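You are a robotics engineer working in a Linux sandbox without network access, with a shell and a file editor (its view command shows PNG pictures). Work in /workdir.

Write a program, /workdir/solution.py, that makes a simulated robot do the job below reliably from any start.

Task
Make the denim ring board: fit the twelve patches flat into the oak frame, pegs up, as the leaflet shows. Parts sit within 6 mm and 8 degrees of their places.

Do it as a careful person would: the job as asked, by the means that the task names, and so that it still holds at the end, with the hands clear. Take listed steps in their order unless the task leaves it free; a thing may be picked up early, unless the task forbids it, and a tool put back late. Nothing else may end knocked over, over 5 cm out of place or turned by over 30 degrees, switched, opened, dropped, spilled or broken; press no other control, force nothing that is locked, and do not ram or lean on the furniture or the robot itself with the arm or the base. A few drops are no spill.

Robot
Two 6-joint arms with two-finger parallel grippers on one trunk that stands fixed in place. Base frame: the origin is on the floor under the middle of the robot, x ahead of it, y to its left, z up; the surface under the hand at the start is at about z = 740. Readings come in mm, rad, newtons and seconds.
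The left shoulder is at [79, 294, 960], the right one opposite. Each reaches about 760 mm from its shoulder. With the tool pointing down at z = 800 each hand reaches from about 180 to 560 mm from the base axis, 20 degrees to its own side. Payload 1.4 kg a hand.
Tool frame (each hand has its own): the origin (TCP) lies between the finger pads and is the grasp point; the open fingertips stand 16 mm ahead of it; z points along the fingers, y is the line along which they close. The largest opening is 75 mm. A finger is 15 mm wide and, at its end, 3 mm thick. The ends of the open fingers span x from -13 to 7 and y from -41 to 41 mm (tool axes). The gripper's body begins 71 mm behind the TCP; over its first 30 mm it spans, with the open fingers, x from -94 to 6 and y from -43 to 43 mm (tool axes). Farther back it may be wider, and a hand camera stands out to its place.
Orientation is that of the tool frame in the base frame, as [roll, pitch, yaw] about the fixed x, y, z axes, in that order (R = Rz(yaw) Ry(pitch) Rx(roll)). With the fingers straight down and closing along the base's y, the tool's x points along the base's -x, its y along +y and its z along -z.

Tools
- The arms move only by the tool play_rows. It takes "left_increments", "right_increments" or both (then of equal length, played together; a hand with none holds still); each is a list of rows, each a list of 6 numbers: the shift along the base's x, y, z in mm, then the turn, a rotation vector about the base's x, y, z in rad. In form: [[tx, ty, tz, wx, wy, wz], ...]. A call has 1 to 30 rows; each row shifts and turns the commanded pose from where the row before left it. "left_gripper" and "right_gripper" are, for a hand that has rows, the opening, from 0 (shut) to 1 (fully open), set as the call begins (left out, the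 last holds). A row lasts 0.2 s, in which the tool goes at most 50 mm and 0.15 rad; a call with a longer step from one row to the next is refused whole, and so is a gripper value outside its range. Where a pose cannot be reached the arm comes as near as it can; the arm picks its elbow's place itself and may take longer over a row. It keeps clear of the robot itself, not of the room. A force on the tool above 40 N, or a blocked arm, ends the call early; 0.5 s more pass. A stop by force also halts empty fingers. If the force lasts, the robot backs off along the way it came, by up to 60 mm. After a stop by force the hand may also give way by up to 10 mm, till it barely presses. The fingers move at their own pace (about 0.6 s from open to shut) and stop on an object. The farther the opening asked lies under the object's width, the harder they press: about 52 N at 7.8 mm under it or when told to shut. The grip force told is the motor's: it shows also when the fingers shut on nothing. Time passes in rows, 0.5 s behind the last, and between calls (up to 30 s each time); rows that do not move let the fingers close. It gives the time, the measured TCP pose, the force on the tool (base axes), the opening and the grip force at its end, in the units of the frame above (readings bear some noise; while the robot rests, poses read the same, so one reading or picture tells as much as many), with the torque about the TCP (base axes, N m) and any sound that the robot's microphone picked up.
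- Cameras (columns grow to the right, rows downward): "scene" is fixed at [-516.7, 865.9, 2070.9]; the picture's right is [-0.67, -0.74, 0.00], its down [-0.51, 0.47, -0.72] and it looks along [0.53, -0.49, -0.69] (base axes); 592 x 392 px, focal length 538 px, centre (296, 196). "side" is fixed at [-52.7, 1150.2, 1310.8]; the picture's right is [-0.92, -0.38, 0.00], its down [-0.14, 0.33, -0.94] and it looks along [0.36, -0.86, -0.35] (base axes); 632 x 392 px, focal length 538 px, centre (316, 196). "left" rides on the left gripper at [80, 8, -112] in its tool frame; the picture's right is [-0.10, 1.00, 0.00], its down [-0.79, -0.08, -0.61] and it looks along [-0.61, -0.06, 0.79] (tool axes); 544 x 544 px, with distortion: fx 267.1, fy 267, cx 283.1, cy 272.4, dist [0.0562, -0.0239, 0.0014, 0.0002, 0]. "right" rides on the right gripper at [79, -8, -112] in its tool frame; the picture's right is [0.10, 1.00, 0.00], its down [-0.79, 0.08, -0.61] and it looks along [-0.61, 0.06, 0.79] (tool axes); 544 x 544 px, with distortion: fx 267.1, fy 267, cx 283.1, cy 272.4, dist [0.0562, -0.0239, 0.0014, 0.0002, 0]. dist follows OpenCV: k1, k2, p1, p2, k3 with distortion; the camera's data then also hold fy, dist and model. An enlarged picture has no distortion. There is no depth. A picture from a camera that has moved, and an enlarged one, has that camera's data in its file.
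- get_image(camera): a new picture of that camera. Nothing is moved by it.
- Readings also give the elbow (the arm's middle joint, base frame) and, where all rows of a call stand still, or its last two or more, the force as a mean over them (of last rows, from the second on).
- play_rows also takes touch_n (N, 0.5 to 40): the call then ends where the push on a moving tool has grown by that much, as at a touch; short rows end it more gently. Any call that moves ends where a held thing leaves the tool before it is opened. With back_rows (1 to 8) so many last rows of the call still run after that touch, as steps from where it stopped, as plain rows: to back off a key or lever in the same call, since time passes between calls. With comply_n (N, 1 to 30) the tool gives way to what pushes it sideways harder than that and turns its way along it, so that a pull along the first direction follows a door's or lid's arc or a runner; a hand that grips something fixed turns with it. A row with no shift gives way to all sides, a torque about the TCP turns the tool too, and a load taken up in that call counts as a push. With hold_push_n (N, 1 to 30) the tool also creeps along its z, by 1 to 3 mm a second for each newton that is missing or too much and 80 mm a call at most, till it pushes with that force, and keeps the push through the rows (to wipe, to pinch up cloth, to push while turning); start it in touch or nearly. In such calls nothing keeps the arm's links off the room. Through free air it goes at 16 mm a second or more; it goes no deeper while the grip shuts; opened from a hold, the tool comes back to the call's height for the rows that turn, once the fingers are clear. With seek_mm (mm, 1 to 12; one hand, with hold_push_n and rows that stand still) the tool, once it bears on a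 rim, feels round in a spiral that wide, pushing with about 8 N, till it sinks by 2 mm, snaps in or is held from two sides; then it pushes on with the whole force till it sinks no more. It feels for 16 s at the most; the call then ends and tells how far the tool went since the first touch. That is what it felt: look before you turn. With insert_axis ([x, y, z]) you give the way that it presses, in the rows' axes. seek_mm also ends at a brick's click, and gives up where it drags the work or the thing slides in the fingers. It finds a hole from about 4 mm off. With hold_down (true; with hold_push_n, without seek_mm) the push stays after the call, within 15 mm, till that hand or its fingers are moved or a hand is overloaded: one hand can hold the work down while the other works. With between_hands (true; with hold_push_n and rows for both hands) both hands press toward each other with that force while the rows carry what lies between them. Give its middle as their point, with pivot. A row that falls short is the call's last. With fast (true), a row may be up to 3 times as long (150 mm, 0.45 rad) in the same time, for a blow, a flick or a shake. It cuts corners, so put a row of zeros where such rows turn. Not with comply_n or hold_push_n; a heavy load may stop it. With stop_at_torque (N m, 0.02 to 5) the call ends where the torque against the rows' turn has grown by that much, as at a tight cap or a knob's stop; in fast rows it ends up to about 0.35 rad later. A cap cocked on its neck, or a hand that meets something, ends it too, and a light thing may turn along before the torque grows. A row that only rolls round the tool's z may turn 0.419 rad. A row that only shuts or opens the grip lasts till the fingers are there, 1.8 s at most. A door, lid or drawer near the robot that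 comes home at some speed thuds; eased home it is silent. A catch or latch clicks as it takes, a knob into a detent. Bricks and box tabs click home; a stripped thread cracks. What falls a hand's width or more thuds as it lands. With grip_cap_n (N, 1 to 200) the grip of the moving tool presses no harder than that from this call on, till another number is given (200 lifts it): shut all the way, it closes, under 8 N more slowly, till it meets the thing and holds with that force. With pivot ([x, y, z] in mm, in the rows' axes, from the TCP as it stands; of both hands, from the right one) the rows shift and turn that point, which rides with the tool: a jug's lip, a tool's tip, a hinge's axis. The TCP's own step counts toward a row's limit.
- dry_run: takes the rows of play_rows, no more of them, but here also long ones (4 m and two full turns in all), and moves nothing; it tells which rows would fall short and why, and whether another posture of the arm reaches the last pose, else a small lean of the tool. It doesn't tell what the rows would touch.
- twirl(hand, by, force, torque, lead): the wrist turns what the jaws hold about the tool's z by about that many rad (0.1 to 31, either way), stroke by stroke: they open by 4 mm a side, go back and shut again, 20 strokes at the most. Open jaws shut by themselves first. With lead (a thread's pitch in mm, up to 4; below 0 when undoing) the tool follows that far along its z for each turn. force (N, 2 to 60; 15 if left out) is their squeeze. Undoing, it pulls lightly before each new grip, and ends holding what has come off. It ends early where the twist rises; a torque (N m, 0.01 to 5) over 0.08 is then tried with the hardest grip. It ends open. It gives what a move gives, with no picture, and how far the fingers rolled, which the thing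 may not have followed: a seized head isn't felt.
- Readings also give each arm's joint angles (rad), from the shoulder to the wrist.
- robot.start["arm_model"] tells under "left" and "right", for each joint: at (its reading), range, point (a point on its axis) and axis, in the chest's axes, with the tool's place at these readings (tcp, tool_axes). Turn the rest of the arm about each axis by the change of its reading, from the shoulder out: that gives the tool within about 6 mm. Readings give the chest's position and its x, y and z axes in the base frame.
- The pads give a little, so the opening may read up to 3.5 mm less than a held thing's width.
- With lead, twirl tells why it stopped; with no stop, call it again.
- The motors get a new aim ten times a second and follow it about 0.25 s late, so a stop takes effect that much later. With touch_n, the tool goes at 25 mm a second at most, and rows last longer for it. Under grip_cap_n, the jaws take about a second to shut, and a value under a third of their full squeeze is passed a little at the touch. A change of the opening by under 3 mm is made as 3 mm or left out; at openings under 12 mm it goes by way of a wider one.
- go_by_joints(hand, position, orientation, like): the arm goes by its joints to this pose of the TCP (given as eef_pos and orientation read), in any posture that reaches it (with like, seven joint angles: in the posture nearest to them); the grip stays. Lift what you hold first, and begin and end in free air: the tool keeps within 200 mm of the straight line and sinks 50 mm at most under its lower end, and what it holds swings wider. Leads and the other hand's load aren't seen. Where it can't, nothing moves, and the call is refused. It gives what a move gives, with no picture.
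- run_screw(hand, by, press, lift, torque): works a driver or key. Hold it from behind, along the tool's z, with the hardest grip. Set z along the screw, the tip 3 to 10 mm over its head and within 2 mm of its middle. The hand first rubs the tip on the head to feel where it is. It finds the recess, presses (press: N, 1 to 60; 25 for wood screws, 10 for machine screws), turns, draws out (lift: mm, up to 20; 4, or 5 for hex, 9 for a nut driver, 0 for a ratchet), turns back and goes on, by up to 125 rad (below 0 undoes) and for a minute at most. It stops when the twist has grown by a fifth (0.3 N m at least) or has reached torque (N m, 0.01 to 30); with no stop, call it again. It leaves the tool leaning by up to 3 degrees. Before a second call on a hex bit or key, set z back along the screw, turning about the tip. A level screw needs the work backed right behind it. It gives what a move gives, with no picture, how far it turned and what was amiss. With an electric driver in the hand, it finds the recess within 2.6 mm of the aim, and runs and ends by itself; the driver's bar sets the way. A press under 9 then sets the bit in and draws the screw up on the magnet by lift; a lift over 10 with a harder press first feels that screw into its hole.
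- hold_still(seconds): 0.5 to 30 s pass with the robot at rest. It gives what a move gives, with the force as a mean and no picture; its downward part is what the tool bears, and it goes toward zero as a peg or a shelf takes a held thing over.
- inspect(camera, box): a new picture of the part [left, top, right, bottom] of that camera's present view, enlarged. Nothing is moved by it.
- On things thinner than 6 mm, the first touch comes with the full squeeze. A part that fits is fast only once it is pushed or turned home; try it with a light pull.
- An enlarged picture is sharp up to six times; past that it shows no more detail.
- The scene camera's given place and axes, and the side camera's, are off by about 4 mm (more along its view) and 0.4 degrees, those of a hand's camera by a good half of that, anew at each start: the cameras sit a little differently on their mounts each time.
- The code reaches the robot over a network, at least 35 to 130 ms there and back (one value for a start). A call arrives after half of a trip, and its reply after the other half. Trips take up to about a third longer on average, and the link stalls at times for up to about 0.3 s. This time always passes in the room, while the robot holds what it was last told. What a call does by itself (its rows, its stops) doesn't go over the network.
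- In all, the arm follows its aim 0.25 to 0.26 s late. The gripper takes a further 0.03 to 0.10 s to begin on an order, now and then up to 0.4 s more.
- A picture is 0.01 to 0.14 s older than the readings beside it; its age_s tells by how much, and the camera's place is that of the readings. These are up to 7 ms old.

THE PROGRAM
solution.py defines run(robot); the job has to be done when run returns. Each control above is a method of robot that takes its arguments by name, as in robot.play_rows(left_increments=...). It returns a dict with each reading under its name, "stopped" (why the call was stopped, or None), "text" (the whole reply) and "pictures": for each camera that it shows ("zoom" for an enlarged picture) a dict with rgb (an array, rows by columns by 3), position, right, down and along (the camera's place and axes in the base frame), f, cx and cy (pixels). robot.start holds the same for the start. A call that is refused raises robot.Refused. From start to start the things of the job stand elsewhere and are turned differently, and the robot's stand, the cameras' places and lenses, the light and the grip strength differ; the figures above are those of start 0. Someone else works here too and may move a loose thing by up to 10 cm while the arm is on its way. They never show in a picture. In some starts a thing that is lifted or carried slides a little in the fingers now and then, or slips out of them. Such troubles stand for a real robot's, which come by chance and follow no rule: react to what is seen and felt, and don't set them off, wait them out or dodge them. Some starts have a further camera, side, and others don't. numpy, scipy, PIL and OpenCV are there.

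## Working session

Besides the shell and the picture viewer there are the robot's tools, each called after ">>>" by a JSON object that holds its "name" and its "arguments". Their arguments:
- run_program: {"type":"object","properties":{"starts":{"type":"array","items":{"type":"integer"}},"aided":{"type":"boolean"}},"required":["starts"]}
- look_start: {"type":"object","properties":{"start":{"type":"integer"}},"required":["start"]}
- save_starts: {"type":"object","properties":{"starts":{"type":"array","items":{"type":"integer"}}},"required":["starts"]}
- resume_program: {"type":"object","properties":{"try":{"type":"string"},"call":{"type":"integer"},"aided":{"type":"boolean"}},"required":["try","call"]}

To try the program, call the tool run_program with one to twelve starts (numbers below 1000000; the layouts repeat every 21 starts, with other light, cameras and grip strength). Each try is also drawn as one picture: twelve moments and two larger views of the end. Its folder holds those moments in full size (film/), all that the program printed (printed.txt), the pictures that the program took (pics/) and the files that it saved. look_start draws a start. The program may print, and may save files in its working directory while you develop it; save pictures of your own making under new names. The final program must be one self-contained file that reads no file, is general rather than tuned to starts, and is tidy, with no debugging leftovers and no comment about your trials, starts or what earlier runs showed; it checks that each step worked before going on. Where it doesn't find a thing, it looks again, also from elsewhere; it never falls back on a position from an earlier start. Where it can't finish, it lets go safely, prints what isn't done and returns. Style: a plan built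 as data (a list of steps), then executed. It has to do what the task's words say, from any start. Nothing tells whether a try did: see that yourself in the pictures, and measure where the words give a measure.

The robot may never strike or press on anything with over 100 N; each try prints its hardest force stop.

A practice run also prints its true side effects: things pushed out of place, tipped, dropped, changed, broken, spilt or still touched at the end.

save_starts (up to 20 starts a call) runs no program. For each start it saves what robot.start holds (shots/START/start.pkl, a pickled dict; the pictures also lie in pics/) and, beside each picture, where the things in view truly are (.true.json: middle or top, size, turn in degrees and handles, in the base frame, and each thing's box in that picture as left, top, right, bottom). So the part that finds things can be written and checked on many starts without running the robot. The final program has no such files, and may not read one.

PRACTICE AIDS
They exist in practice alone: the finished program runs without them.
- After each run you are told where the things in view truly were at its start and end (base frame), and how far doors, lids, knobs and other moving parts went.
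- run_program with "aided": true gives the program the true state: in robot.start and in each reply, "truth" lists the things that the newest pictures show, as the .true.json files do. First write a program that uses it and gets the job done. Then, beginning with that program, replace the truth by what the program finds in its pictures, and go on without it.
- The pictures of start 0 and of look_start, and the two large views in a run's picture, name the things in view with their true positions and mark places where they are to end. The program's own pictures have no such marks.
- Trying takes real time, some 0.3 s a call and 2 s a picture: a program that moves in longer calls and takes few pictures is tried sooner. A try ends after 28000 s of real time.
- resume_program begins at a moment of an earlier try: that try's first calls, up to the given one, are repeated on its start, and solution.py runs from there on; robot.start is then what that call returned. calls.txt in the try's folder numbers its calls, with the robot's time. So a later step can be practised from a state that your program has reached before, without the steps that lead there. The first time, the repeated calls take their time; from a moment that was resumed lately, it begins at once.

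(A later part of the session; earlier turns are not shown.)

```bash
cd /workdir/dev && cat src/40_arm.py src/50_plan.py
```

```text
# ---------------------------------------------------------------- moving

def heading_of(T):
    return np.arctan2(-T[0, 1], T[1, 1])


def between(A, B, step):
    """Poses from A to B, a row apart.  The heading never passes the way back to the robot."""
    a, b = heading_of(A), heading_of(B)
    lean = turn((0, 0, -a)) @ A[:3, :3]
    rest = turn_vector(turn((0, 0, -b)) @ B[:3, :3] @ lean.T)
    way = B[:3, 3] - A[:3, 3]
    rows = max(1, int(np.ceil(max(np.linalg.norm(way) / step, np.hypot(b - a, np.linalg.norm(rest)) / 0.12))))
    return [pose(A[:3, 3] + s * way, turn((0, 0, a + s * (b - a))) @ turn(s * rest) @ lean)
            for s in np.arange(1, rows + 1) / rows]


def offset(A, B):
    """The shift and the turn, both in the base's axes, that take pose A to pose B."""
    return np.r_[B[:3, 3] - A[:3, 3], turn_vector(B[:3, :3] @ A[:3, :3].T)]


def moved(T, six):
    return pose(T[:3, 3] + six[:3], turn(six[3:]) @ T[:3, :3])


class Arm:
    """One arm and its camera.  Poses handed in and out are real ones, not readings."""

    def __init__(self, robot, hand, calibration):
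        self.robot, self.hand, self.calibration = robot, hand, calibration
        self.side, self.linkage = HANDS[hand], calibration.linkages[hand]
        self.note(robot.start)
        self.command, self.still = self.read, True
        self.first_view = View(robot.start["pictures"][hand], hand, self.read, self.opening)
        self.mount = inverse(self.read) @ self.first_view.read
        self.table_colours = []

    def note(self, reply):
        angles = reply[f"{self.hand}_orientation"]
        self.read = pose(reply[f"{self.hand}_eef_pos"], Rotation.from_euler("xyz", angles).as_matrix())
        self.opening = reply[f"{self.hand}_grip_width"]

    @property
    def pose(self):
        return self.calibration.real(self.hand, self.read)

    def play(self, commands, opening=None, **options):
        """Send one row for each commanded pose.  Tells whether all of them ran."""
        if opening is not None:
            options[f"{self.hand}_gripper"] = opening / MAX_OPENING
        for first in range(0, len(commands), 30):
            chunk = commands[first:first + 30]
            rows = [offset(a, b).tolist() for a, b in zip([self.command] + chunk, chunk)]
            reply = self.robot.play_rows(**{f"{self.hand}_increments": rows}, **options)
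            self.note(reply)
            self.still = False
            self.command = self.read if reply["stopped"] else chunk[-1]
            if reply["stopped"]:
                return False
        return True

    def follow(self, legs, **options):
        """Play straight legs, each a commanded pose and the step (mm a row) at which to go there."""
        commands = [self.command]
        for goal, step in legs:
            commands += between(commands[-1], goal, step)
        return self.play(commands[1:], **options)

    @property
    def lag(self):
        return np.linalg.norm(self.command[:3, 3] - self.read[:3, 3])

    def move(self, *waypoints, step=35.0, **options):
        """Go through free air.  Tells whether the tool got there."""
        for _ in range(2):
            if not self.follow([(self.calibration.to_read(self.hand, T), step) for T in waypoints], **options):
                return False
            if self.lag < 11:
                return True
            # An arm that falls short takes its next rows from where it is.
            self.command, waypoints = self.read, waypoints[-1:]
        return False

    def ease(self, seen, *goals, step=2.0):
        """Go slowly from where the tool was just seen through these poses."""
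        return self.follow([(moved(self.command, offset(seen, goal)), step) for goal in goals])

    def leeway(self, direction):
        """How far to aim past a wall to press on it lightly.  The arm gives most across its own plane."""
        across = unit(np.cross(UP, self.read[:3, 3] - self.linkage.base))
        return 5 * direction + 13 * (direction @ across) * across

    def correct(self, miss):
        """Take up a measured miss.  Coming in from above and one side, friction holds back alike each time."""
        goal = moved(self.command, miss)
        return self.follow([(shifted(goal, (0, 5, 22)), 12), (shifted(goal, (0, 0, 10)), 3), (goal, 2)])

    def settle(self, target, tolerance):
        """Go on toward a pose till the readings say that the tool is there, or nearly."""
        for _ in range(4):
            miss = offset(self.pose, target)
            if abs(miss[:3]).max() < tolerance or self.lag > 13:
                break
            if not self.follow([(moved(self.command, 0.8 * miss), 2.0)]):
                return False
        return abs(offset(self.pose, target)[:3]).max() < 4

    def grip(self, opening):
        self.play([self.command], opening)

    @property
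    def holds(self):
        return abs(self.opening - 2 * PEG_RADIUS) < 5

    @property
    def sighting(self):
        return Sighting(self.hand, self.read, self.read @ self.mount)

    def view_of(self, picture):
        zoom = picture["f"] / self.first_view.lens[0, 0]
        colour = np.median(self.table_colours, 0) if len(self.table_colours) > 5 else None
        view = View(picture, self.hand, camera_pose(picture) @ inverse(self.mount), self.opening, zoom, colour)
        if colour is None:
            self.table_colours.append((view.table_hue, view.table_tint))
        return view

    def rest(self):
        """The soft arm swings on for a moment after a move."""
        if not self.still:
            self.play([self.command] * 2)
            self.still = True

    def look(self):
        self.rest()
        return self.view_of(self.robot.get_image(camera=self.hand)["pictures"][self.hand])

    def look_at(self, points):
        """An enlarged view of these points, given in the camera's axes."""
        self.rest()
        pixels, whole = self.first_view.pixels(points), min(self.first_view.blind.shape)
        size = int(np.clip(np.ptp(pixels, axis=0).max(), 110, whole / 2))
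        left, top = (int(np.clip(middle - size / 2, 0, whole - size)) for middle in (pixels.min(0) + pixels.max(0)) / 2)
        reply = self.robot.inspect(camera=self.hand, box=[left, top, left + size, top + size])
        return self.view_of(reply["pictures"]["zoom"])


# ---------------------------------------------------------------- choosing grasps

HEADINGS = wrap(ANGLES)
TILTS = np.r_[5:45:5, 43:53:3] * DEG
STEEPEST_IN_FRAME = 44 * DEG
CARRY = 62.0
OPEN = 38.0
FINGER_POINTS = np.array([(3, 4, 14), (-9, 4, 14), (7, 8, -5), (-22, 11, -18), (4, 17, -35)])
BODY_POINTS = np.array([(4, 50, -66), (-94, 52, -66), (4, 52, -100), (-94, 52, -100), (4, 17, -66), (-94, 17, -66),
                        (-20, 52, -66), (-45, 52, -66), (-70, 52, -66)])
SHUT_TIP = np.array([-2.5, 0, 16])
PULL = 60.0
CAMERA_POINT, CAMERA_RADIUS = np.array([80.0, 0, -112]), 17.0
TRUNK_BEAM = rectangle((175, 430)), 135

Carry = namedtuple("Carry", "cost hand heading tilt goal")
Pull = namedtuple("Pull", "cost hand tool way")


def grasp_pose(heading, tilt):
    """The tool at the peg of a patch that lies at the origin.  A flat hand pinches it at the very tips."""
    flat = np.clip((tilt - 45 * DEG) / (12 * DEG), 0, 1)
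    R = tool_turn(heading, tilt)
    return pose((28 + 4 * flat) * UP - R @ (-2.5 + flat, 0, 4 + 6 * flat), R)


GRASPS = np.array([[grasp_pose(heading, tilt) for tilt in TILTS] for heading in HEADINGS])


class Ground:
    """A top view of the table: where it was seen bare, and how high things stand on it."""

    CELL, CORNER, SHAPE = 4.0, np.array([0.0, -900.0]), (450, 275)

    def __init__(self):
        self.bare = np.zeros(self.SHAPE, np.uint8)
        rows, columns = np.indices(self.SHAPE)
        self.places = self.CORNER + self.CELL * np.stack([columns, rows], -1)

    def cells(self, points):
        return np.int32(np.round((np.asarray(points)[..., :2] - self.CORNER) / self.CELL))

    def at(self, raster, points):
        cells = self.cells(points)
        return raster[np.clip(cells[..., 1], 0, self.SHAPE[0] - 1), np.clip(cells[..., 0], 0, self.SHAPE[1] - 1)]

    def note(self, view, camera, table):
        other = cv2.morphologyEx(np.uint8(~materials(view)[2]), cv2.MORPH_CLOSE, np.ones((9, 9), np.uint8))
        points = apply(inverse(camera), at_height(self.places.reshape(-1, 2), table))
        near = np.linalg.norm(points, axis=1) < 3 * (camera[2, 3] - table)
        self.bare |= (view.clear(points, other) & near).reshape(self.SHAPE)

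    def clear_round(self, place, radius):
        """Count a known thing's surroundings as bare: the thing itself is drawn where it lies."""
        cv2.circle(self.bare, self.cells(place).tolist(), int(radius / self.CELL), 1, -1)

    def heights(self, frame, patches):
        """Over the table.  What was never seen bare rises away from the robot, as the leaflet does."""
        known = cv2.fillPoly(self.bare.copy(), [self.cells(apply(frame, at_height(rectangle(FRAME_OUT) * 1.22, 0)))], 1)
        strange = cv2.morphologyEx(1 - known, cv2.MORPH_OPEN, np.ones((5, 5), np.uint8))
        strange = cv2.morphologyEx(strange, cv2.MORPH_CLOSE, np.ones((19, 19), np.uint8))
        column = np.arange(self.SHAPE[1])
        depth = self.CELL * (column - np.maximum.accumulate(np.where(strange, 0, column), 1))
        heights = np.float32(strange * np.where(self.places[..., 0] > 400, np.minimum(30 + 1.3 * depth, 280), 30))
        bodies = [TRUNK_BEAM, (apply(frame, at_height(rectangle(FRAME_OUT) + rectangle((12, 12)), 0)), RIM)]
        for patch in patches:
            rise = patch.pose[2, 3] - frame[2, 3]
            bodies += [(patch.corners(patch.pose), rise + THICK), (apply(patch.pose, PEG_BODY[:8]), rise + PEG_TOP)]
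        for outline, top in bodies:
            heights = np.maximum(heights, cv2.fillPoly(np.zeros_like(heights), [self.cells(outline)], float(top)))
        return heights

    def widened(self, heights, by):
        size = 2 * round(by / self.CELL) + 1
        return cv2.dilate(heights, cv2.getStructuringElement(cv2.MORPH_ELLIPSE, (size, size)))


class Planner:
    """Picks hand, heading and tilt for a carry, with the table as it is but for some patches."""

    def __init__(self, calibration, ground, patches):
        self.calibration, self.ground = calibration, ground
        self.heights = ground.heights(calibration.frame, patches)
        self.round_hand, self.round_camera = ground.widened(self.heights, 8), ground.widened(self.heights, 28)

    def clearance(self, tools, opening=OPEN):
        """How far the hand, and its camera, stay above things at one or many tool poses."""
        half = np.r_[FINGER_POINTS + (0, opening / 2, 0), BODY_POINTS]
        points = tools[..., None, :3, 3] + np.r_[half, half * (1, -1, 1)] @ np.swapaxes(tools[..., :3, :3], -1, -2)
        camera = tools[..., :3, 3] + tools[..., :3, :3] @ CAMERA_POINT
        hand = (points[..., 2] - self.ground.at(self.round_hand, points)).min(-1)
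        camera = camera[..., 2] - CAMERA_RADIUS - self.ground.at(self.round_camera, camera)
        return hand - self.calibration.table, camera - self.calibration.table

    def costs(self, hand, place, steepest=np.inf):
        """How awkward it is to hold a patch at this place, for each heading and tilt."""
        low, high = GRASPS.copy(), GRASPS.copy()
        low[..., :3, 3] += place
        high[..., :3, 3] += (*place[:2], self.calibration.table + CARRY)
        slack, margin = np.minimum(self.calibration.room(hand, low), self.calibration.room(hand, high))
        above, camera = self.clearance(low)
        way = place - self.calibration.linkages[hand].base
        aside = wrap(HEADINGS - np.arctan2(way[1], way[0]))[:, None]
        cost = (((TILTS - 15 * DEG) / (22 * DEG)) ** 2 + (aside / (80 * DEG)) ** 2 + 4 * np.exp(-slack / 7)
                + 4 * np.exp(-margin / 0.1) + 3 * np.exp(-np.maximum(camera, -5) / 6))
        fine = (slack > 5) & (margin > 0.07) & (above > 2) & (camera > -4) & (TILTS < steepest)
        return np.where(fine, cost, np.inf)

    def direct(self, patch, goal):
        """The best carry straight into the frame."""
        steps = round(wrap(yaw_of(goal) - yaw_of(patch.pose)) / ANGLES[1])
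        carries = []
        for hand in HANDS:
            ends = self.costs(hand, patch.pose[:3, 3]), self.costs(hand, goal[:3, 3], STEEPEST_IN_FRAME)
            total = ends[0] + np.roll(ends[1], -steps, 0)
            heading, tilt = np.unravel_index(total.argmin(), total.shape)
            carries.append(Carry(total.min(), hand, HEADINGS[heading], TILTS[tilt], goal))
        return min(carries, key=lambda carry: carry.cost)

    def staged(self, patch, goal, away_from=None):
        """The best carry to a free spot from which the patch can go into the frame; the cost is of both."""
        free = self.ground.widened(self.heights, 60) == 0
        spots = self.ground.places[::10, ::10][free[::10, ::10]]
        spots = spots[(spots[:, 0] > 240) & (spots[:, 0] < 620) & (abs(spots[:, 1]) < 560)]
        if away_from is not None:
            spots = spots[np.linalg.norm(spots - away_from[:2], axis=1) > 240]
        rolls = (np.arange(len(ANGLES))[:, None] + np.arange(len(ANGLES))) % len(ANGLES)
        steps = round(wrap(yaw_of(goal) - yaw_of(patch.pose)) / ANGLES[1])
        starts = {hand: self.costs(hand, patch.pose[:3, 3]) for hand in HANDS}
        ends = {hand: self.costs(hand, goal[:3, 3], STEEPEST_IN_FRAME)[rolls] for hand in HANDS}
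        best = Carry(np.inf, None, 0, 0, None)
        for spot in at_height(spots, self.calibration.table):
            there = {hand: self.costs(hand, spot) for hand in HANDS}
            onward = np.min([(there[hand] + ends[hand]).min((1, 2)) for hand in HANDS], 0)
            onward = onward[(steps - np.arange(len(ANGLES))) % len(ANGLES)]
            onward += (np.linalg.norm(spot - patch.pose[:3, 3]) + np.linalg.norm(spot - goal[:3, 3])) / 600
            for hand in HANDS:
                total = starts[hand] + there[hand][rolls] + onward[:, None, None]
                by, heading, tilt = np.unravel_index(total.argmin(), total.shape)
                if total.min() < best.cost:
                    lying = flat_pose(*spot, yaw_of(patch.pose) + ANGLES[by])
                    best = Carry(total.min(), hand, HEADINGS[heading], TILTS[tilt], lying)
        return best

    def carry(self, patch, goal):
        direct = self.direct(patch, goal)
        return direct if direct.cost < 6 else min(direct, self.staged(patch, goal), key=lambda carry: carry.cost)

    def pull(self, patch):
        """The best way to draw a patch nearer with the fingertips.  On its side, the hand reaches farthest."""
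        best, place = Pull(np.inf, None, None, None), patch.pose[:3, 3]
        for hand, aside, tilt, roll in itertools.product(HANDS, (0, -10, 10, -20, 20), range(30, 60, 4), (90, -90)):
            out = place - self.calibration.linkages[hand].base
            R = tool_turn(np.arctan2(out[1], out[0]) + aside * DEG, tilt * DEG) @ turn((0, 0, roll * DEG))
            way = -unit(R[:, 2] * (1, 1, 0))
            normals = outward(patch.outline)
            edge = 1 / (normals @ (way @ patch.pose[:3, :2]) / dot(normals, patch.outline)).max()
            tool = pose(place + (PEG_RADIUS + edge) / 2 * way + (THICK + 2) * UP - R @ SHUT_TIP, R)
            slack, margin = self.calibration.room(hand, tool)
            above = np.min(self.clearance(np.array([shifted(tool, s * way) for s in np.linspace(0, PULL, 5)]), 0))
            cost = 5 + 4 * np.exp(-slack / 7) + (tilt / 55) ** 2 + (aside / 25) ** 2
            if slack > 6 and margin > 0.07 and above > 2 and cost < best.cost:
                best = Pull(cost, hand, tool, way)
        return best

    def move(self, patch, goal):
        """A carry if the peg is within reach, else a pull."""
        carry = self.carry(patch, goal)
        return carry if carry.cost < np.inf or patch.pose[2, 3] > self.calibration.table + 5 else self.pull(patch)

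    def vantage(self, hand, point, aside, distance, least_tilt=10):
        """A tool pose from which the point is seen above the fingers, or None."""
        way = point - self.calibration.linkages[hand].base
        for tilt in np.arange(least_tilt, 52, 3) * DEG:
            R = tool_turn(np.arctan2(way[1], way[0]) + aside, tilt)
            T = pose(point - R @ (CAMERA_POINT + distance * np.array([-0.3, 0, 0.954])), R)
            slack, margin = self.calibration.room(hand, T)
            if slack > 8 and margin > 0.08 and min(self.clearance(T)) > 35:
                return T
        return None


def gaps(outlines, walls):
    """The gap from each of many outlines to each wall, a convex polygon; below zero they overlap."""
    normals, found = outward(outlines[0]), []
    for wall in walls:
        own = (wall @ normals.T).min(0) - dot(outlines, normals)
        other = (outlines @ outward(wall).T).min(1) - dot(wall, outward(wall))
        found.append(np.maximum(own.max(1), other.max(1)))
    return np.array(found).T


def way_in(patch, neighbours):
    """Where on the board to lower a patch, with how much room round it, and where to slide it then.

    On its way in it may overhang the near rim.
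    """
    x, y = FRAME_IN
    rim = [rectangle((20, 200)) + (side * (x + 20), 0) for side in (1, -1)] + [rectangle((200, 20)) + (0, y + 20)]
    shifts = np.array(list(itertools.product(np.arange(-12, 12.1, 0.25), np.arange(-22, 5, 0.25))))
    gap = gaps(patch.outline + patch.home + shifts[:, None], rim + neighbours).min(1)
    off = np.linalg.norm(shifts, axis=1)
    entry = (np.minimum(gap, 6) - 0.02 * off).argmax()
    packed = shifts @ (patch.side, 1) - 0.02 * off ** 2 - 5 * np.maximum(-gap, 0) - 10 * np.maximum(off - 4.5, 0)
    return patch.home + shifts[entry], gap[entry], patch.home + shifts[packed.argmax()]
```

```bash
cd /workdir/dev && cat src/60_job.py
```

```text
# ---------------------------------------------------------------- the job

# Hand poses (x, y outward, z, heading outward and tilt in degrees) that look over the table.
PARKED = (270, 430, 1000, 25, 0)
SURVEY = [(330, 450, 1030, 35, 10), (520, 380, 1000, 10, 20), (350, 310, 1040, 0, 8),
          (500, 210, 1000, -10, 20), (380, 120, 1030, -20, 10), (320, 110, 980, -40, 0)]
# Views of the frame that calibrate an arm: heading aside (degrees), distance, least tilt.
ROUND_FRAME = [(0, 380, 10), (-50, 340, 15), (0, 300, 35), (45, 340, 15), (0, 270, 10)]
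# A patch is pushed home against one side at a time: how hard toward its end of the row, and away from the maker.
PUSHES = [(1, 0), (0.4, 1), (0.2, 0.2)]
TIPPED = 8 * DEG
PRESS = 25.0


class Trouble(Exception):
    """Something did not work; the message says what was seen or felt."""


def stance(arm, x, y, z, heading, tilt):
    return pose((x, arm.side * y, z), tool_turn(arm.side * heading * DEG, tilt * DEG))


class Workshop:
    """The robot, what it knows of the table, and its skills."""

    def __init__(self, robot):
        self.calibration = Calibration({hand: Linkage(hand, robot.start) for hand in HANDS})
        self.arms = {hand: Arm(robot, hand, self.calibration) for hand in HANDS}
        self.patches = leaflet_patches()
        self.ground = Ground()
        self.views = []
        self.working = None

    # Getting about

    def use(self, hand):
        """One arm works at a time; the other waits at its side."""
        if self.working not in (None, self.arms[hand]):
            self.park()
        self.working = self.arms[hand]
        return self.working

    def park(self):
        arm, self.working = self.working, None
        if arm is not None:
            self.travel(arm, stance(arm, *PARKED))

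    def travel(self, arm, goal, **options):
        """Move through free air, and beside the leaflet only straight in and out."""
        limit = self.calibration.frame[0, 3] + FRAME_OUT[1] - 30
        waypoints = [goal]
        if self.calibration.sightings and abs(goal[1, 3] - arm.pose[1, 3]) > 30:
            waypoints = [shifted(T, (limit - T[0, 3], 0, 0)) for T in (arm.pose, goal) if T[0, 3] > limit] + [goal]
        return arm.move(*waypoints, **options)

    def planner(self, *but):
        known = [patch for patch in self.patches if patch.pose is not None and patch not in but]
        return Planner(self.calibration, self.ground, known)

    def place_of(self, patch):
        return self.calibration.frame @ flat_pose(*patch.home, FLOOR)

    def on_board(self, T):
        return inverse(self.calibration.frame) @ T

    def heights(self, patch, T):
        """How far the corners of a patch's underside stand above the frame's floor."""
        return patch.corners(self.on_board(T))[:, 2] - FLOOR

    def lies_in(self, patch, distance, angle):
        """Whether a patch lies flat on the frame's floor, within so much of its place."""
        lying = self.on_board(patch.pose)
        return (np.linalg.norm(lying[:2, 3] - patch.home) < distance and abs(yaw_of(lying)) < angle
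                and self.heights(patch, patch.pose).max() < 3.5)

    # Looking

    def take_stock(self):
        """Look over the whole table with both hands."""
        for arm in self.arms.values():
            arm.move(stance(arm, *PARKED))
        for hand in HANDS:
            arm = self.use(hand)
            for entry in SURVEY:
                arm.move(stance(arm, *entry))
                self.views.append(arm.look())
            self.calibration.shift_camera(hand, camera_shift(self.views[-len(SURVEY):]))
            trace_log("shift", self.calibration.state[self.calibration.part(hand)][10:13])

    def find_frame(self):
        candidates = [(view.cut(outline).mean(), view, rough) for view in self.views
                      for outline, rough in frame_outlines(view, self.calibration.camera(view))]
        for _, view, rough in sorted(candidates, key=lambda entry: entry[0]):
            self.calibration.begin(rough)
            if fit_frame(view, self.calibration, search=True):
                return
        raise Trouble("the frame is not to be seen")

    def calibrate(self):
        """Each hand looks at the frame from several sides."""
        self.ground.bare[:] = 1
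        planner = self.planner()
        for hand in reversed(HANDS):
            arm = self.use(hand)
            for aside, distance, tilt in ROUND_FRAME:
                T = planner.vantage(hand, self.calibration.frame[:3, 3], aside * DEG, distance, tilt)
                if T is not None and arm.move(T):
                    self.views.append(arm.look())
            views = [view for view in self.views if view.hand == hand]
            missed = [view for view in views[len(SURVEY):] + views[:len(SURVEY)]
                      if not fit_frame(view, self.calibration, search=True)]
            missed = [view for view in missed if not fit_frame(view, self.calibration, search=True)]
            if len(views) - len(missed) < 3:
                raise Trouble(f"the {hand} camera doesn't make out the frame")
        self.calibration.fix_frame()
        self.ground.bare[:] = 0
        for view in self.views:
            self.ground.note(view, self.calibration.camera(view), self.calibration.table)

    def recognise(self, views):
        """Tell which loose patch each piece of cloth in these views is, and note where it lies."""
        found = [blob for view in views for blob in cloth_blobs(view, self.calibration.camera(view), self.calibration)]
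        groups = []
        for blob in sorted(found, key=lambda blob: blob.grain):
            group = next((group for group in groups if np.linalg.norm(group[0].middle - blob.middle) < 25), None)
            if group is None:
                groups.append([blob])
            elif blob.grain < 1.5 * group[0].grain:
                group.append(blob)
        loose = [patch for patch in self.patches if not patch.fitted]
        cost, poses = np.zeros((len(groups), len(loose))), {}
        for (g, group), (p, patch) in itertools.product(enumerate(groups), enumerate(loose)):
            matches = [resemblance(blob, patch, self.calibration.table) for blob in group]
            cost[g, p] = np.median([match[0] for match in matches]) + 0.5 * group[0].grain
            poses[g, p] = min(matches[:2], key=lambda match: match[0])[1]
            if patch.pose is not None and np.linalg.norm(patch.pose[:2, 3] - group[0].middle) > 25:
                cost[g, p] += 1.5
        seen = []
        for g, p in zip(*linear_sum_assignment(np.minimum(cost, 14))):
            if cost[g, p] < 14:
                loose[p].pose = poses[g, p]
                self.ground.clear_round(poses[g, p][:3, 3], 60)
                seen.append(loose[p])
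        return seen

    def find_patches(self):
        self.recognise(self.views)
        for patch in self.patches:
            if patch.pose is None:
                self.search(patch)

    def search(self, patch):
        """Look for a patch, first round where it last was, then all over the table."""
        last, patch.pose = patch.pose, None
        points = [(x, y) for y in (0, 250, -250, 480, -480) for x in (330, 520, 720)]
        if last is not None:
            points = [last[:2, 3]] * 2 + sorted(points, key=lambda point: np.linalg.norm(point - last[:2, 3]))
        for number, point in enumerate(at_height(points, self.calibration.table)):
            hand = "left" if point[1] > 0 else "right"
            if self.working is not None and abs(point[1]) < 120:
                hand = self.working.hand
            for aside in (0,) if last is None or number != 1 else (40, -40):
                T = self.planner().vantage(hand, point, aside * DEG, 340)
                if T is not None and self.travel(self.use(hand), T, opening=0):
                    if patch in self.recognise([self.working.look()]):
                        return
        raise Trouble(f"the {patch.name} is not to be seen")

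    def pegs_mask(self, view, camera, but):
        mask = view.blind.copy()
        for patch in self.patches:
            if patch.pose is not None and patch is not but:
                view.hide(mask, apply(inverse(camera) @ patch.pose, PEG_BODY), 3)
        return mask

    def camera_at_frame(self, view, patch=None, seen=None):
        """The camera's pose as the frame's edges give it.  A patch at `seen` in the camera may hide some."""
        mask = self.pegs_mask(view, self.calibration.camera(view), patch)
        if patch is not None:
            view.hide(mask, apply(seen, PEG_BODY), 4)
            if self.heights(patch, self.calibration.camera(view) @ seen).max() > THICK / 2:
                view.hide(mask, apply(seen, prism(patch.outline, 0, THICK)), 4)
        fit = fit_frame(view, self.calibration, mask)
        return self.calibration.camera(view) if fit is None else self.calibration.frame @ inverse(fit.pose)

    def spot(self, arm, patch, shift=4.0, rise=1.0, yaw=4 * DEG, lean=0.3 * DEG):
        """Look closely at a patch that lies about where it was.  Gives its pose in the camera, or None."""
        arm.rest()
        camera = self.calibration.camera(arm.sighting)
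        expected = inverse(camera) @ patch.pose
        view = arm.look_at(apply(expected, at_height(grown(patch.outline, 4 + 2 * shift), THICK)))
        prior = self.calibration.doubt(view, False) + spread_about(expected, shift, rise, yaw, lean)
        return fit_patch(view, patch, expected, prior, self.pegs_mask(view, camera, patch))

    def in_hand(self, arm, patch, held):
        """The held patch's pose in the tool's axes, as it shows now."""
        mount = self.calibration.mount(arm.sighting)
        expected = inverse(mount) @ held
        view = arm.look_at(apply(expected, at_height(grown(patch.outline, 9), THICK)))
        for size in (1, 4):
            prior = spread_about(expected @ pose(28 * UP), 2 * size, 2 * size, 3 * size * DEG, 3 * size * DEG)
            seen = fit_patch(view, patch, expected, prior, view.blind)
            if seen is not None:
                trace_log("held", patch, None, mount @ seen)
                return mount @ seen
        raise Trouble("the patch doesn't show in the hand")

    # Handling

    def lifted(self, T, patch_pose):
        return shifted(T, (self.calibration.table + CARRY - patch_pose[2, 3]) * UP)

    def hover(self, arm, patch, tool, opening):
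        """Go over a patch and look at it closely.  Tells whether it lies where it was thought to."""
        if not self.travel(arm, self.lifted(tool, patch.pose), opening=opening):
            raise Trouble("the arm was stopped on its way")
        planned, seen = patch.pose, self.spot(arm, patch)
        if seen is None:
            if patch not in self.recognise([arm.look()]):
                self.search(patch)
            return False
        patch.pose = self.calibration.camera(arm.sighting) @ seen
        return np.linalg.norm((patch.pose - planned)[:2, 3]) < 15 and abs(wrap(yaw_of(patch.pose) - yaw_of(planned))) < 12 * DEG

    def draw_near(self, patch, pull):
        """Press the shut fingers on a patch, in front of its peg, and draw it over the table."""
        arm, planned = self.use(pull.hand), patch.pose
        if not self.hover(arm, patch, pull.tool, 0):
            return
        target = shifted(pull.tool, (patch.pose - planned)[:3, 3] + 3 * UP)
        if arm.move(shifted(target, 30 * UP), shifted(target, 4 * UP), step=10) and arm.settle(target, 1.5):
            trace_log("at peg", arm, target)
            pressed = shifted(target, -PRESS * UP)
            arm.ease(arm.pose, pressed, shifted(pressed, PULL * pull.way), shifted(target, PULL * pull.way + 15 * UP), step=4)
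            patch.pose = flat_pose(*(patch.pose[:3, 3] + PULL * pull.way)[:2], self.calibration.table, yaw_of(patch.pose))
        arm.move(self.lifted(arm.pose, patch.pose), step=12)

    def take(self, patch, carry):
        """Grip a patch by its peg.  Gives its pose in the tool's axes, or None if it had moved."""
        arm = self.use(carry.hand)
        if not self.hover(arm, patch, patch.pose @ grasp_pose(carry.heading - yaw_of(patch.pose), carry.tilt), OPEN):
            return None
        held = inverse(grasp_pose(carry.heading - yaw_of(patch.pose), carry.tilt))
        target = patch.pose @ inverse(held)
        there = arm.move(shifted(target, 30 * UP), shifted(target, 4 * UP), step=10) and arm.settle(target, 1.2)
        trace_log("at peg", arm, target)
        if there:
            arm.grip(0)
        if not (there and arm.holds):
            raise Trouble(f"the fingers missed the peg (opening {arm.opening:.0f} mm)")
        held = inverse(arm.pose) @ patch.pose
        return shifted(held, (0, -apply(held, 28 * UP)[1], 0))

    def carry_to(self, arm, patch, held, goal):
        arm.move(self.lifted(arm.pose, patch.pose), step=15)
        self.check_hold(arm, patch, held)
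        self.travel(arm, self.lifted(goal @ inverse(held), goal), step=25)
        self.check_hold(arm, patch, held)

    def check_hold(self, arm, patch, held):
        patch.pose = arm.pose @ held
        if not arm.holds:
            raise Trouble("the patch slipped out of the fingers")

    def let_go(self, arm, patch):
        arm.grip(OPEN)
        arm.move(self.lifted(arm.pose, patch.pose), step=12)

    def set_aside(self, arm, patch, held, goal):
        """Lay the held patch on a free spot of the table."""
        self.carry_to(arm, patch, held, goal)
        target = shifted(goal @ inverse(held), UP)
        arm.move(shifted(target, 4 * UP), step=10)
        arm.settle(target, 1.5)
        self.check_hold(arm, patch, held)
        patch.pose = flat_pose(*patch.pose[:2, 3], self.calibration.table, yaw_of(patch.pose))
        self.let_go(arm, patch)

    def sight(self, arm, patch, held):
        """See the held patch against the frame.  Gives its pose in the tool's axes, and the tool's pose."""
        self.check_hold(arm, patch, held)
        held, view = self.in_hand(arm, patch, held), arm.look()
        back = inverse(self.calibration.mount(view))
        tool = self.camera_at_frame(view, patch, back @ held) @ back
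        patch.pose = tool @ held
        trace_log("sight", patch, self.on_board(patch.pose), arm)
        return held, tool

    def way_in(self, patch):
        neighbours = [other.corners(self.on_board(other.pose))[:, :2] for other in self.patches if other.fitted]
        return way_in(patch, neighbours)

    def lower(self, arm, patch, held, above, tolerance):
        """Line the held patch up over its way in and let it sink."""
        held, tool = self.sight(arm, patch, held)
        for _ in range(4):
            arm.correct(offset(tool, above @ inverse(held)))
            held, tool = self.sight(arm, patch, held)
            miss = patch.corners(patch.pose) - patch.corners(above)
            if np.linalg.norm(miss[:, :2], axis=1).max() < tolerance and np.ptp(miss[:, 2]) < 2.5:
                break
        arm.ease(tool, shifted(tool, -(self.heights(patch, patch.pose).min() + 1) * UP))
        return self.sight(arm, patch, held)

    def slide_home(self, arm, patch, held, tool, home):
        """Slide the held patch against the row beyond, level it, and push it toward its end of the row."""
        frame = self.calibration.frame
        for _ in range(2):
            lying = self.on_board(patch.pose)
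            x = lying[0, 3] if patch.side else home[0]
            lying = shifted(lying, (x - lying[0, 3], home[1] - lying[1, 3], -self.heights(patch, patch.pose).min()))
            stages = [(lying, (0, 1)), (lying, (0, 0.2)), (flat_pose(x, home[1], FLOOR), (0, 0.2))]
            stages += [(flat_pose(*home, FLOOR), push) for push in PUSHES]
            arm.ease(tool, *[shifted(frame @ T @ inverse(held), arm.leeway(frame[:3, :3] @ (patch.side * along, beyond, 0)))
                             for T, (along, beyond) in stages], step=2.5)
            held, tool = self.sight(arm, patch, held)
            if np.linalg.norm(self.on_board(patch.pose)[:2, 3] - home) < 3 or self.heights(patch, patch.pose).max() > 6:
                break
        return held, tool

    def insert(self, arm, patch, held):
        """Lower the held patch into the frame short of its place and slide it home."""
        entry, room, home = self.way_in(patch)
        trace_log("way", entry - patch.home, home - patch.home, room)
        tight = (patch.outline + entry)[:, 1].min() < 5 - FRAME_IN[1]
        above = self.calibration.frame @ pose((*entry, RIM + 8 + 4 * tight), turn((-TIPPED * tight, 0, 0)))
        self.carry_to(arm, patch, held, above)
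        for _ in range(3):
            held, tool = self.lower(arm, patch, held, above, max(0.9, 0.45 * room))
            if self.heights(patch, patch.pose).min() < 6:
                held, tool = self.slide_home(arm, patch, held, tool, home)
                if self.heights(patch, patch.pose).max() < 6:
                    return
            arm.ease(tool, shifted(tool, 28 * UP), step=5)
        raise Trouble("the patch keeps catching on an edge")

    def push_in(self, arm, patch, held):
        """Slide a patch home that lies flat beside its place."""
        self.slide_home(arm, patch, *self.sight(arm, patch, held), self.way_in(patch)[2])

    def inspect_seats(self, arm, patches):
        """Look whether these patches lie flat at their places.  Gives those that don't show."""
        camera, unseen = self.camera_at_frame(arm.look()), []
        for patch in patches:
            seen = self.spot(arm, patch, 2.0, 2.0, 2 * DEG, 2 * DEG)
            if seen is None:
                unseen.append(patch)
                continue
            # A patch that is as good as on the floor is on it, which pins down its distance.
            ray, rise = (camera @ seen - camera)[:3, 3], self.on_board(camera @ seen)[2, 3] - FLOOR
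            patch.pose = shifted(camera @ seen, -ray * rise / ray[2] * (-4 < rise < 2.5))
            patch.fitted = self.lies_in(patch, 5.5, 5 * DEG)
            trace_log("seat", patch, self.on_board(patch.pose), arm)
        return unseen

    def review(self):
        """Look again at all patches in the frame, from as many sides as it takes."""
        unseen = [patch for patch in self.patches if patch.fitted]
        for aside in (0, 35, -35):
            arm = self.working or self.use("right")
            T = self.planner().vantage(arm.hand, self.calibration.frame[:3, 3], aside * DEG, 250)
            if unseen and T is not None and self.travel(arm, T, opening=0):
                unseen = self.inspect_seats(arm, unseen)
        for patch in unseen:
            patch.fitted = False

    def check_rows(self, last):
        """See that the rows up to this one still lie as they should, and mend them if not."""
        for _ in range(3):
            self.review()
            amiss = [patch for patch in self.patches if patch.row <= last and not patch.fitted]
            if not amiss:
                return
            for patch in amiss:
                self.fit(patch)
        raise Trouble("patches keep leaving their places")

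    def make_room(self, patch):
        """The loose patch that is most in the way of the hand's only approach to this one, and its carry."""
        others = [other for other in self.patches if other is not patch and not other.fitted and other.pose is not None]
        move = self.planner(patch, *others).move(patch, self.place_of(patch))
        if move.cost == np.inf:
            raise Trouble("no hand reaches it")
        if isinstance(move, Pull):
            tools = np.array([shifted(move.tool, s * move.way) for s in np.linspace(0, PULL, 5)])
        else:
            tools = shifted(grasp_pose(move.heading, move.tilt), patch.pose[:3, 3])
        other = min(others, key=lambda other: np.min(self.planner(patch, *set(others) - {other}).clearance(tools, 0)))
        return other, self.planner(other).staged(other, self.place_of(other), patch.pose[:3, 3])

    def fit(self, patch):
        """Bring one patch to its place, by way of a free spot if one grasp won't do."""
        goal, trouble = self.place_of(patch), "too many tries"
        for _ in range(10):
            if patch.pose is None:
                self.search(patch)
            moving, carry = patch, self.planner(patch).move(patch, goal)
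            if carry.cost == np.inf:
                moving, carry = self.make_room(patch)
            if carry.cost == np.inf:
                raise Trouble("the way to it can't be cleared")
            trace_log("carry", moving, carry, getattr(carry, "goal", None) is goal)
            try:
                if isinstance(carry, Pull):
                    self.draw_near(patch, carry)
                    continue
                held = self.take(moving, carry)
                if held is None:
                    continue
                arm = self.working
                if carry.goal is not goal:
                    self.set_aside(arm, moving, held, carry.goal)
                    continue
                (self.push_in if self.lies_in(patch, 14, 10 * DEG) else self.insert)(arm, patch, held)
                self.let_go(arm, patch)
                self.inspect_seats(arm, [patch])
                if patch.fitted:
                    return
                trouble = "it doesn't lie flat at its place"
            except Trouble as error:
                trouble = str(error)
                trace_log("trouble", moving, trouble)
                if moving.pose is None:
                    raise
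                self.let_go(self.working, moving)
        raise Trouble(trouble)


Step = namedtuple("Step", "name action arguments")


def make_plan(shop):
    plan = [Step("look over the table", shop.take_stock, ()),
            Step("find the frame", shop.find_frame, ()),
            Step("calibrate the arms", shop.calibrate, ()),
            Step("find the patches", shop.find_patches, ())]
    for row in range(len(LEAFLET)):
        plan += [Step(f"fit the {patch.name}", shop.fit, (patch,)) for patch in shop.patches if patch.row == row]
        plan += [Step(f"check row {row + 1}", shop.check_rows, (row,))]
    return plan


def run(robot):
    shop = Workshop(robot)
    plan = make_plan(shop)
    for number, step in enumerate(plan):
        try:
            step.action(*step.arguments)
        except Trouble as trouble:
            print(f"Could not {step.name}: {trouble}.")
            print("Not done:", "; ".join(step.name for step in plan[number:]))
            break
    else:
        print("All twelve patches lie flat at their places.")
    shop.park()
```

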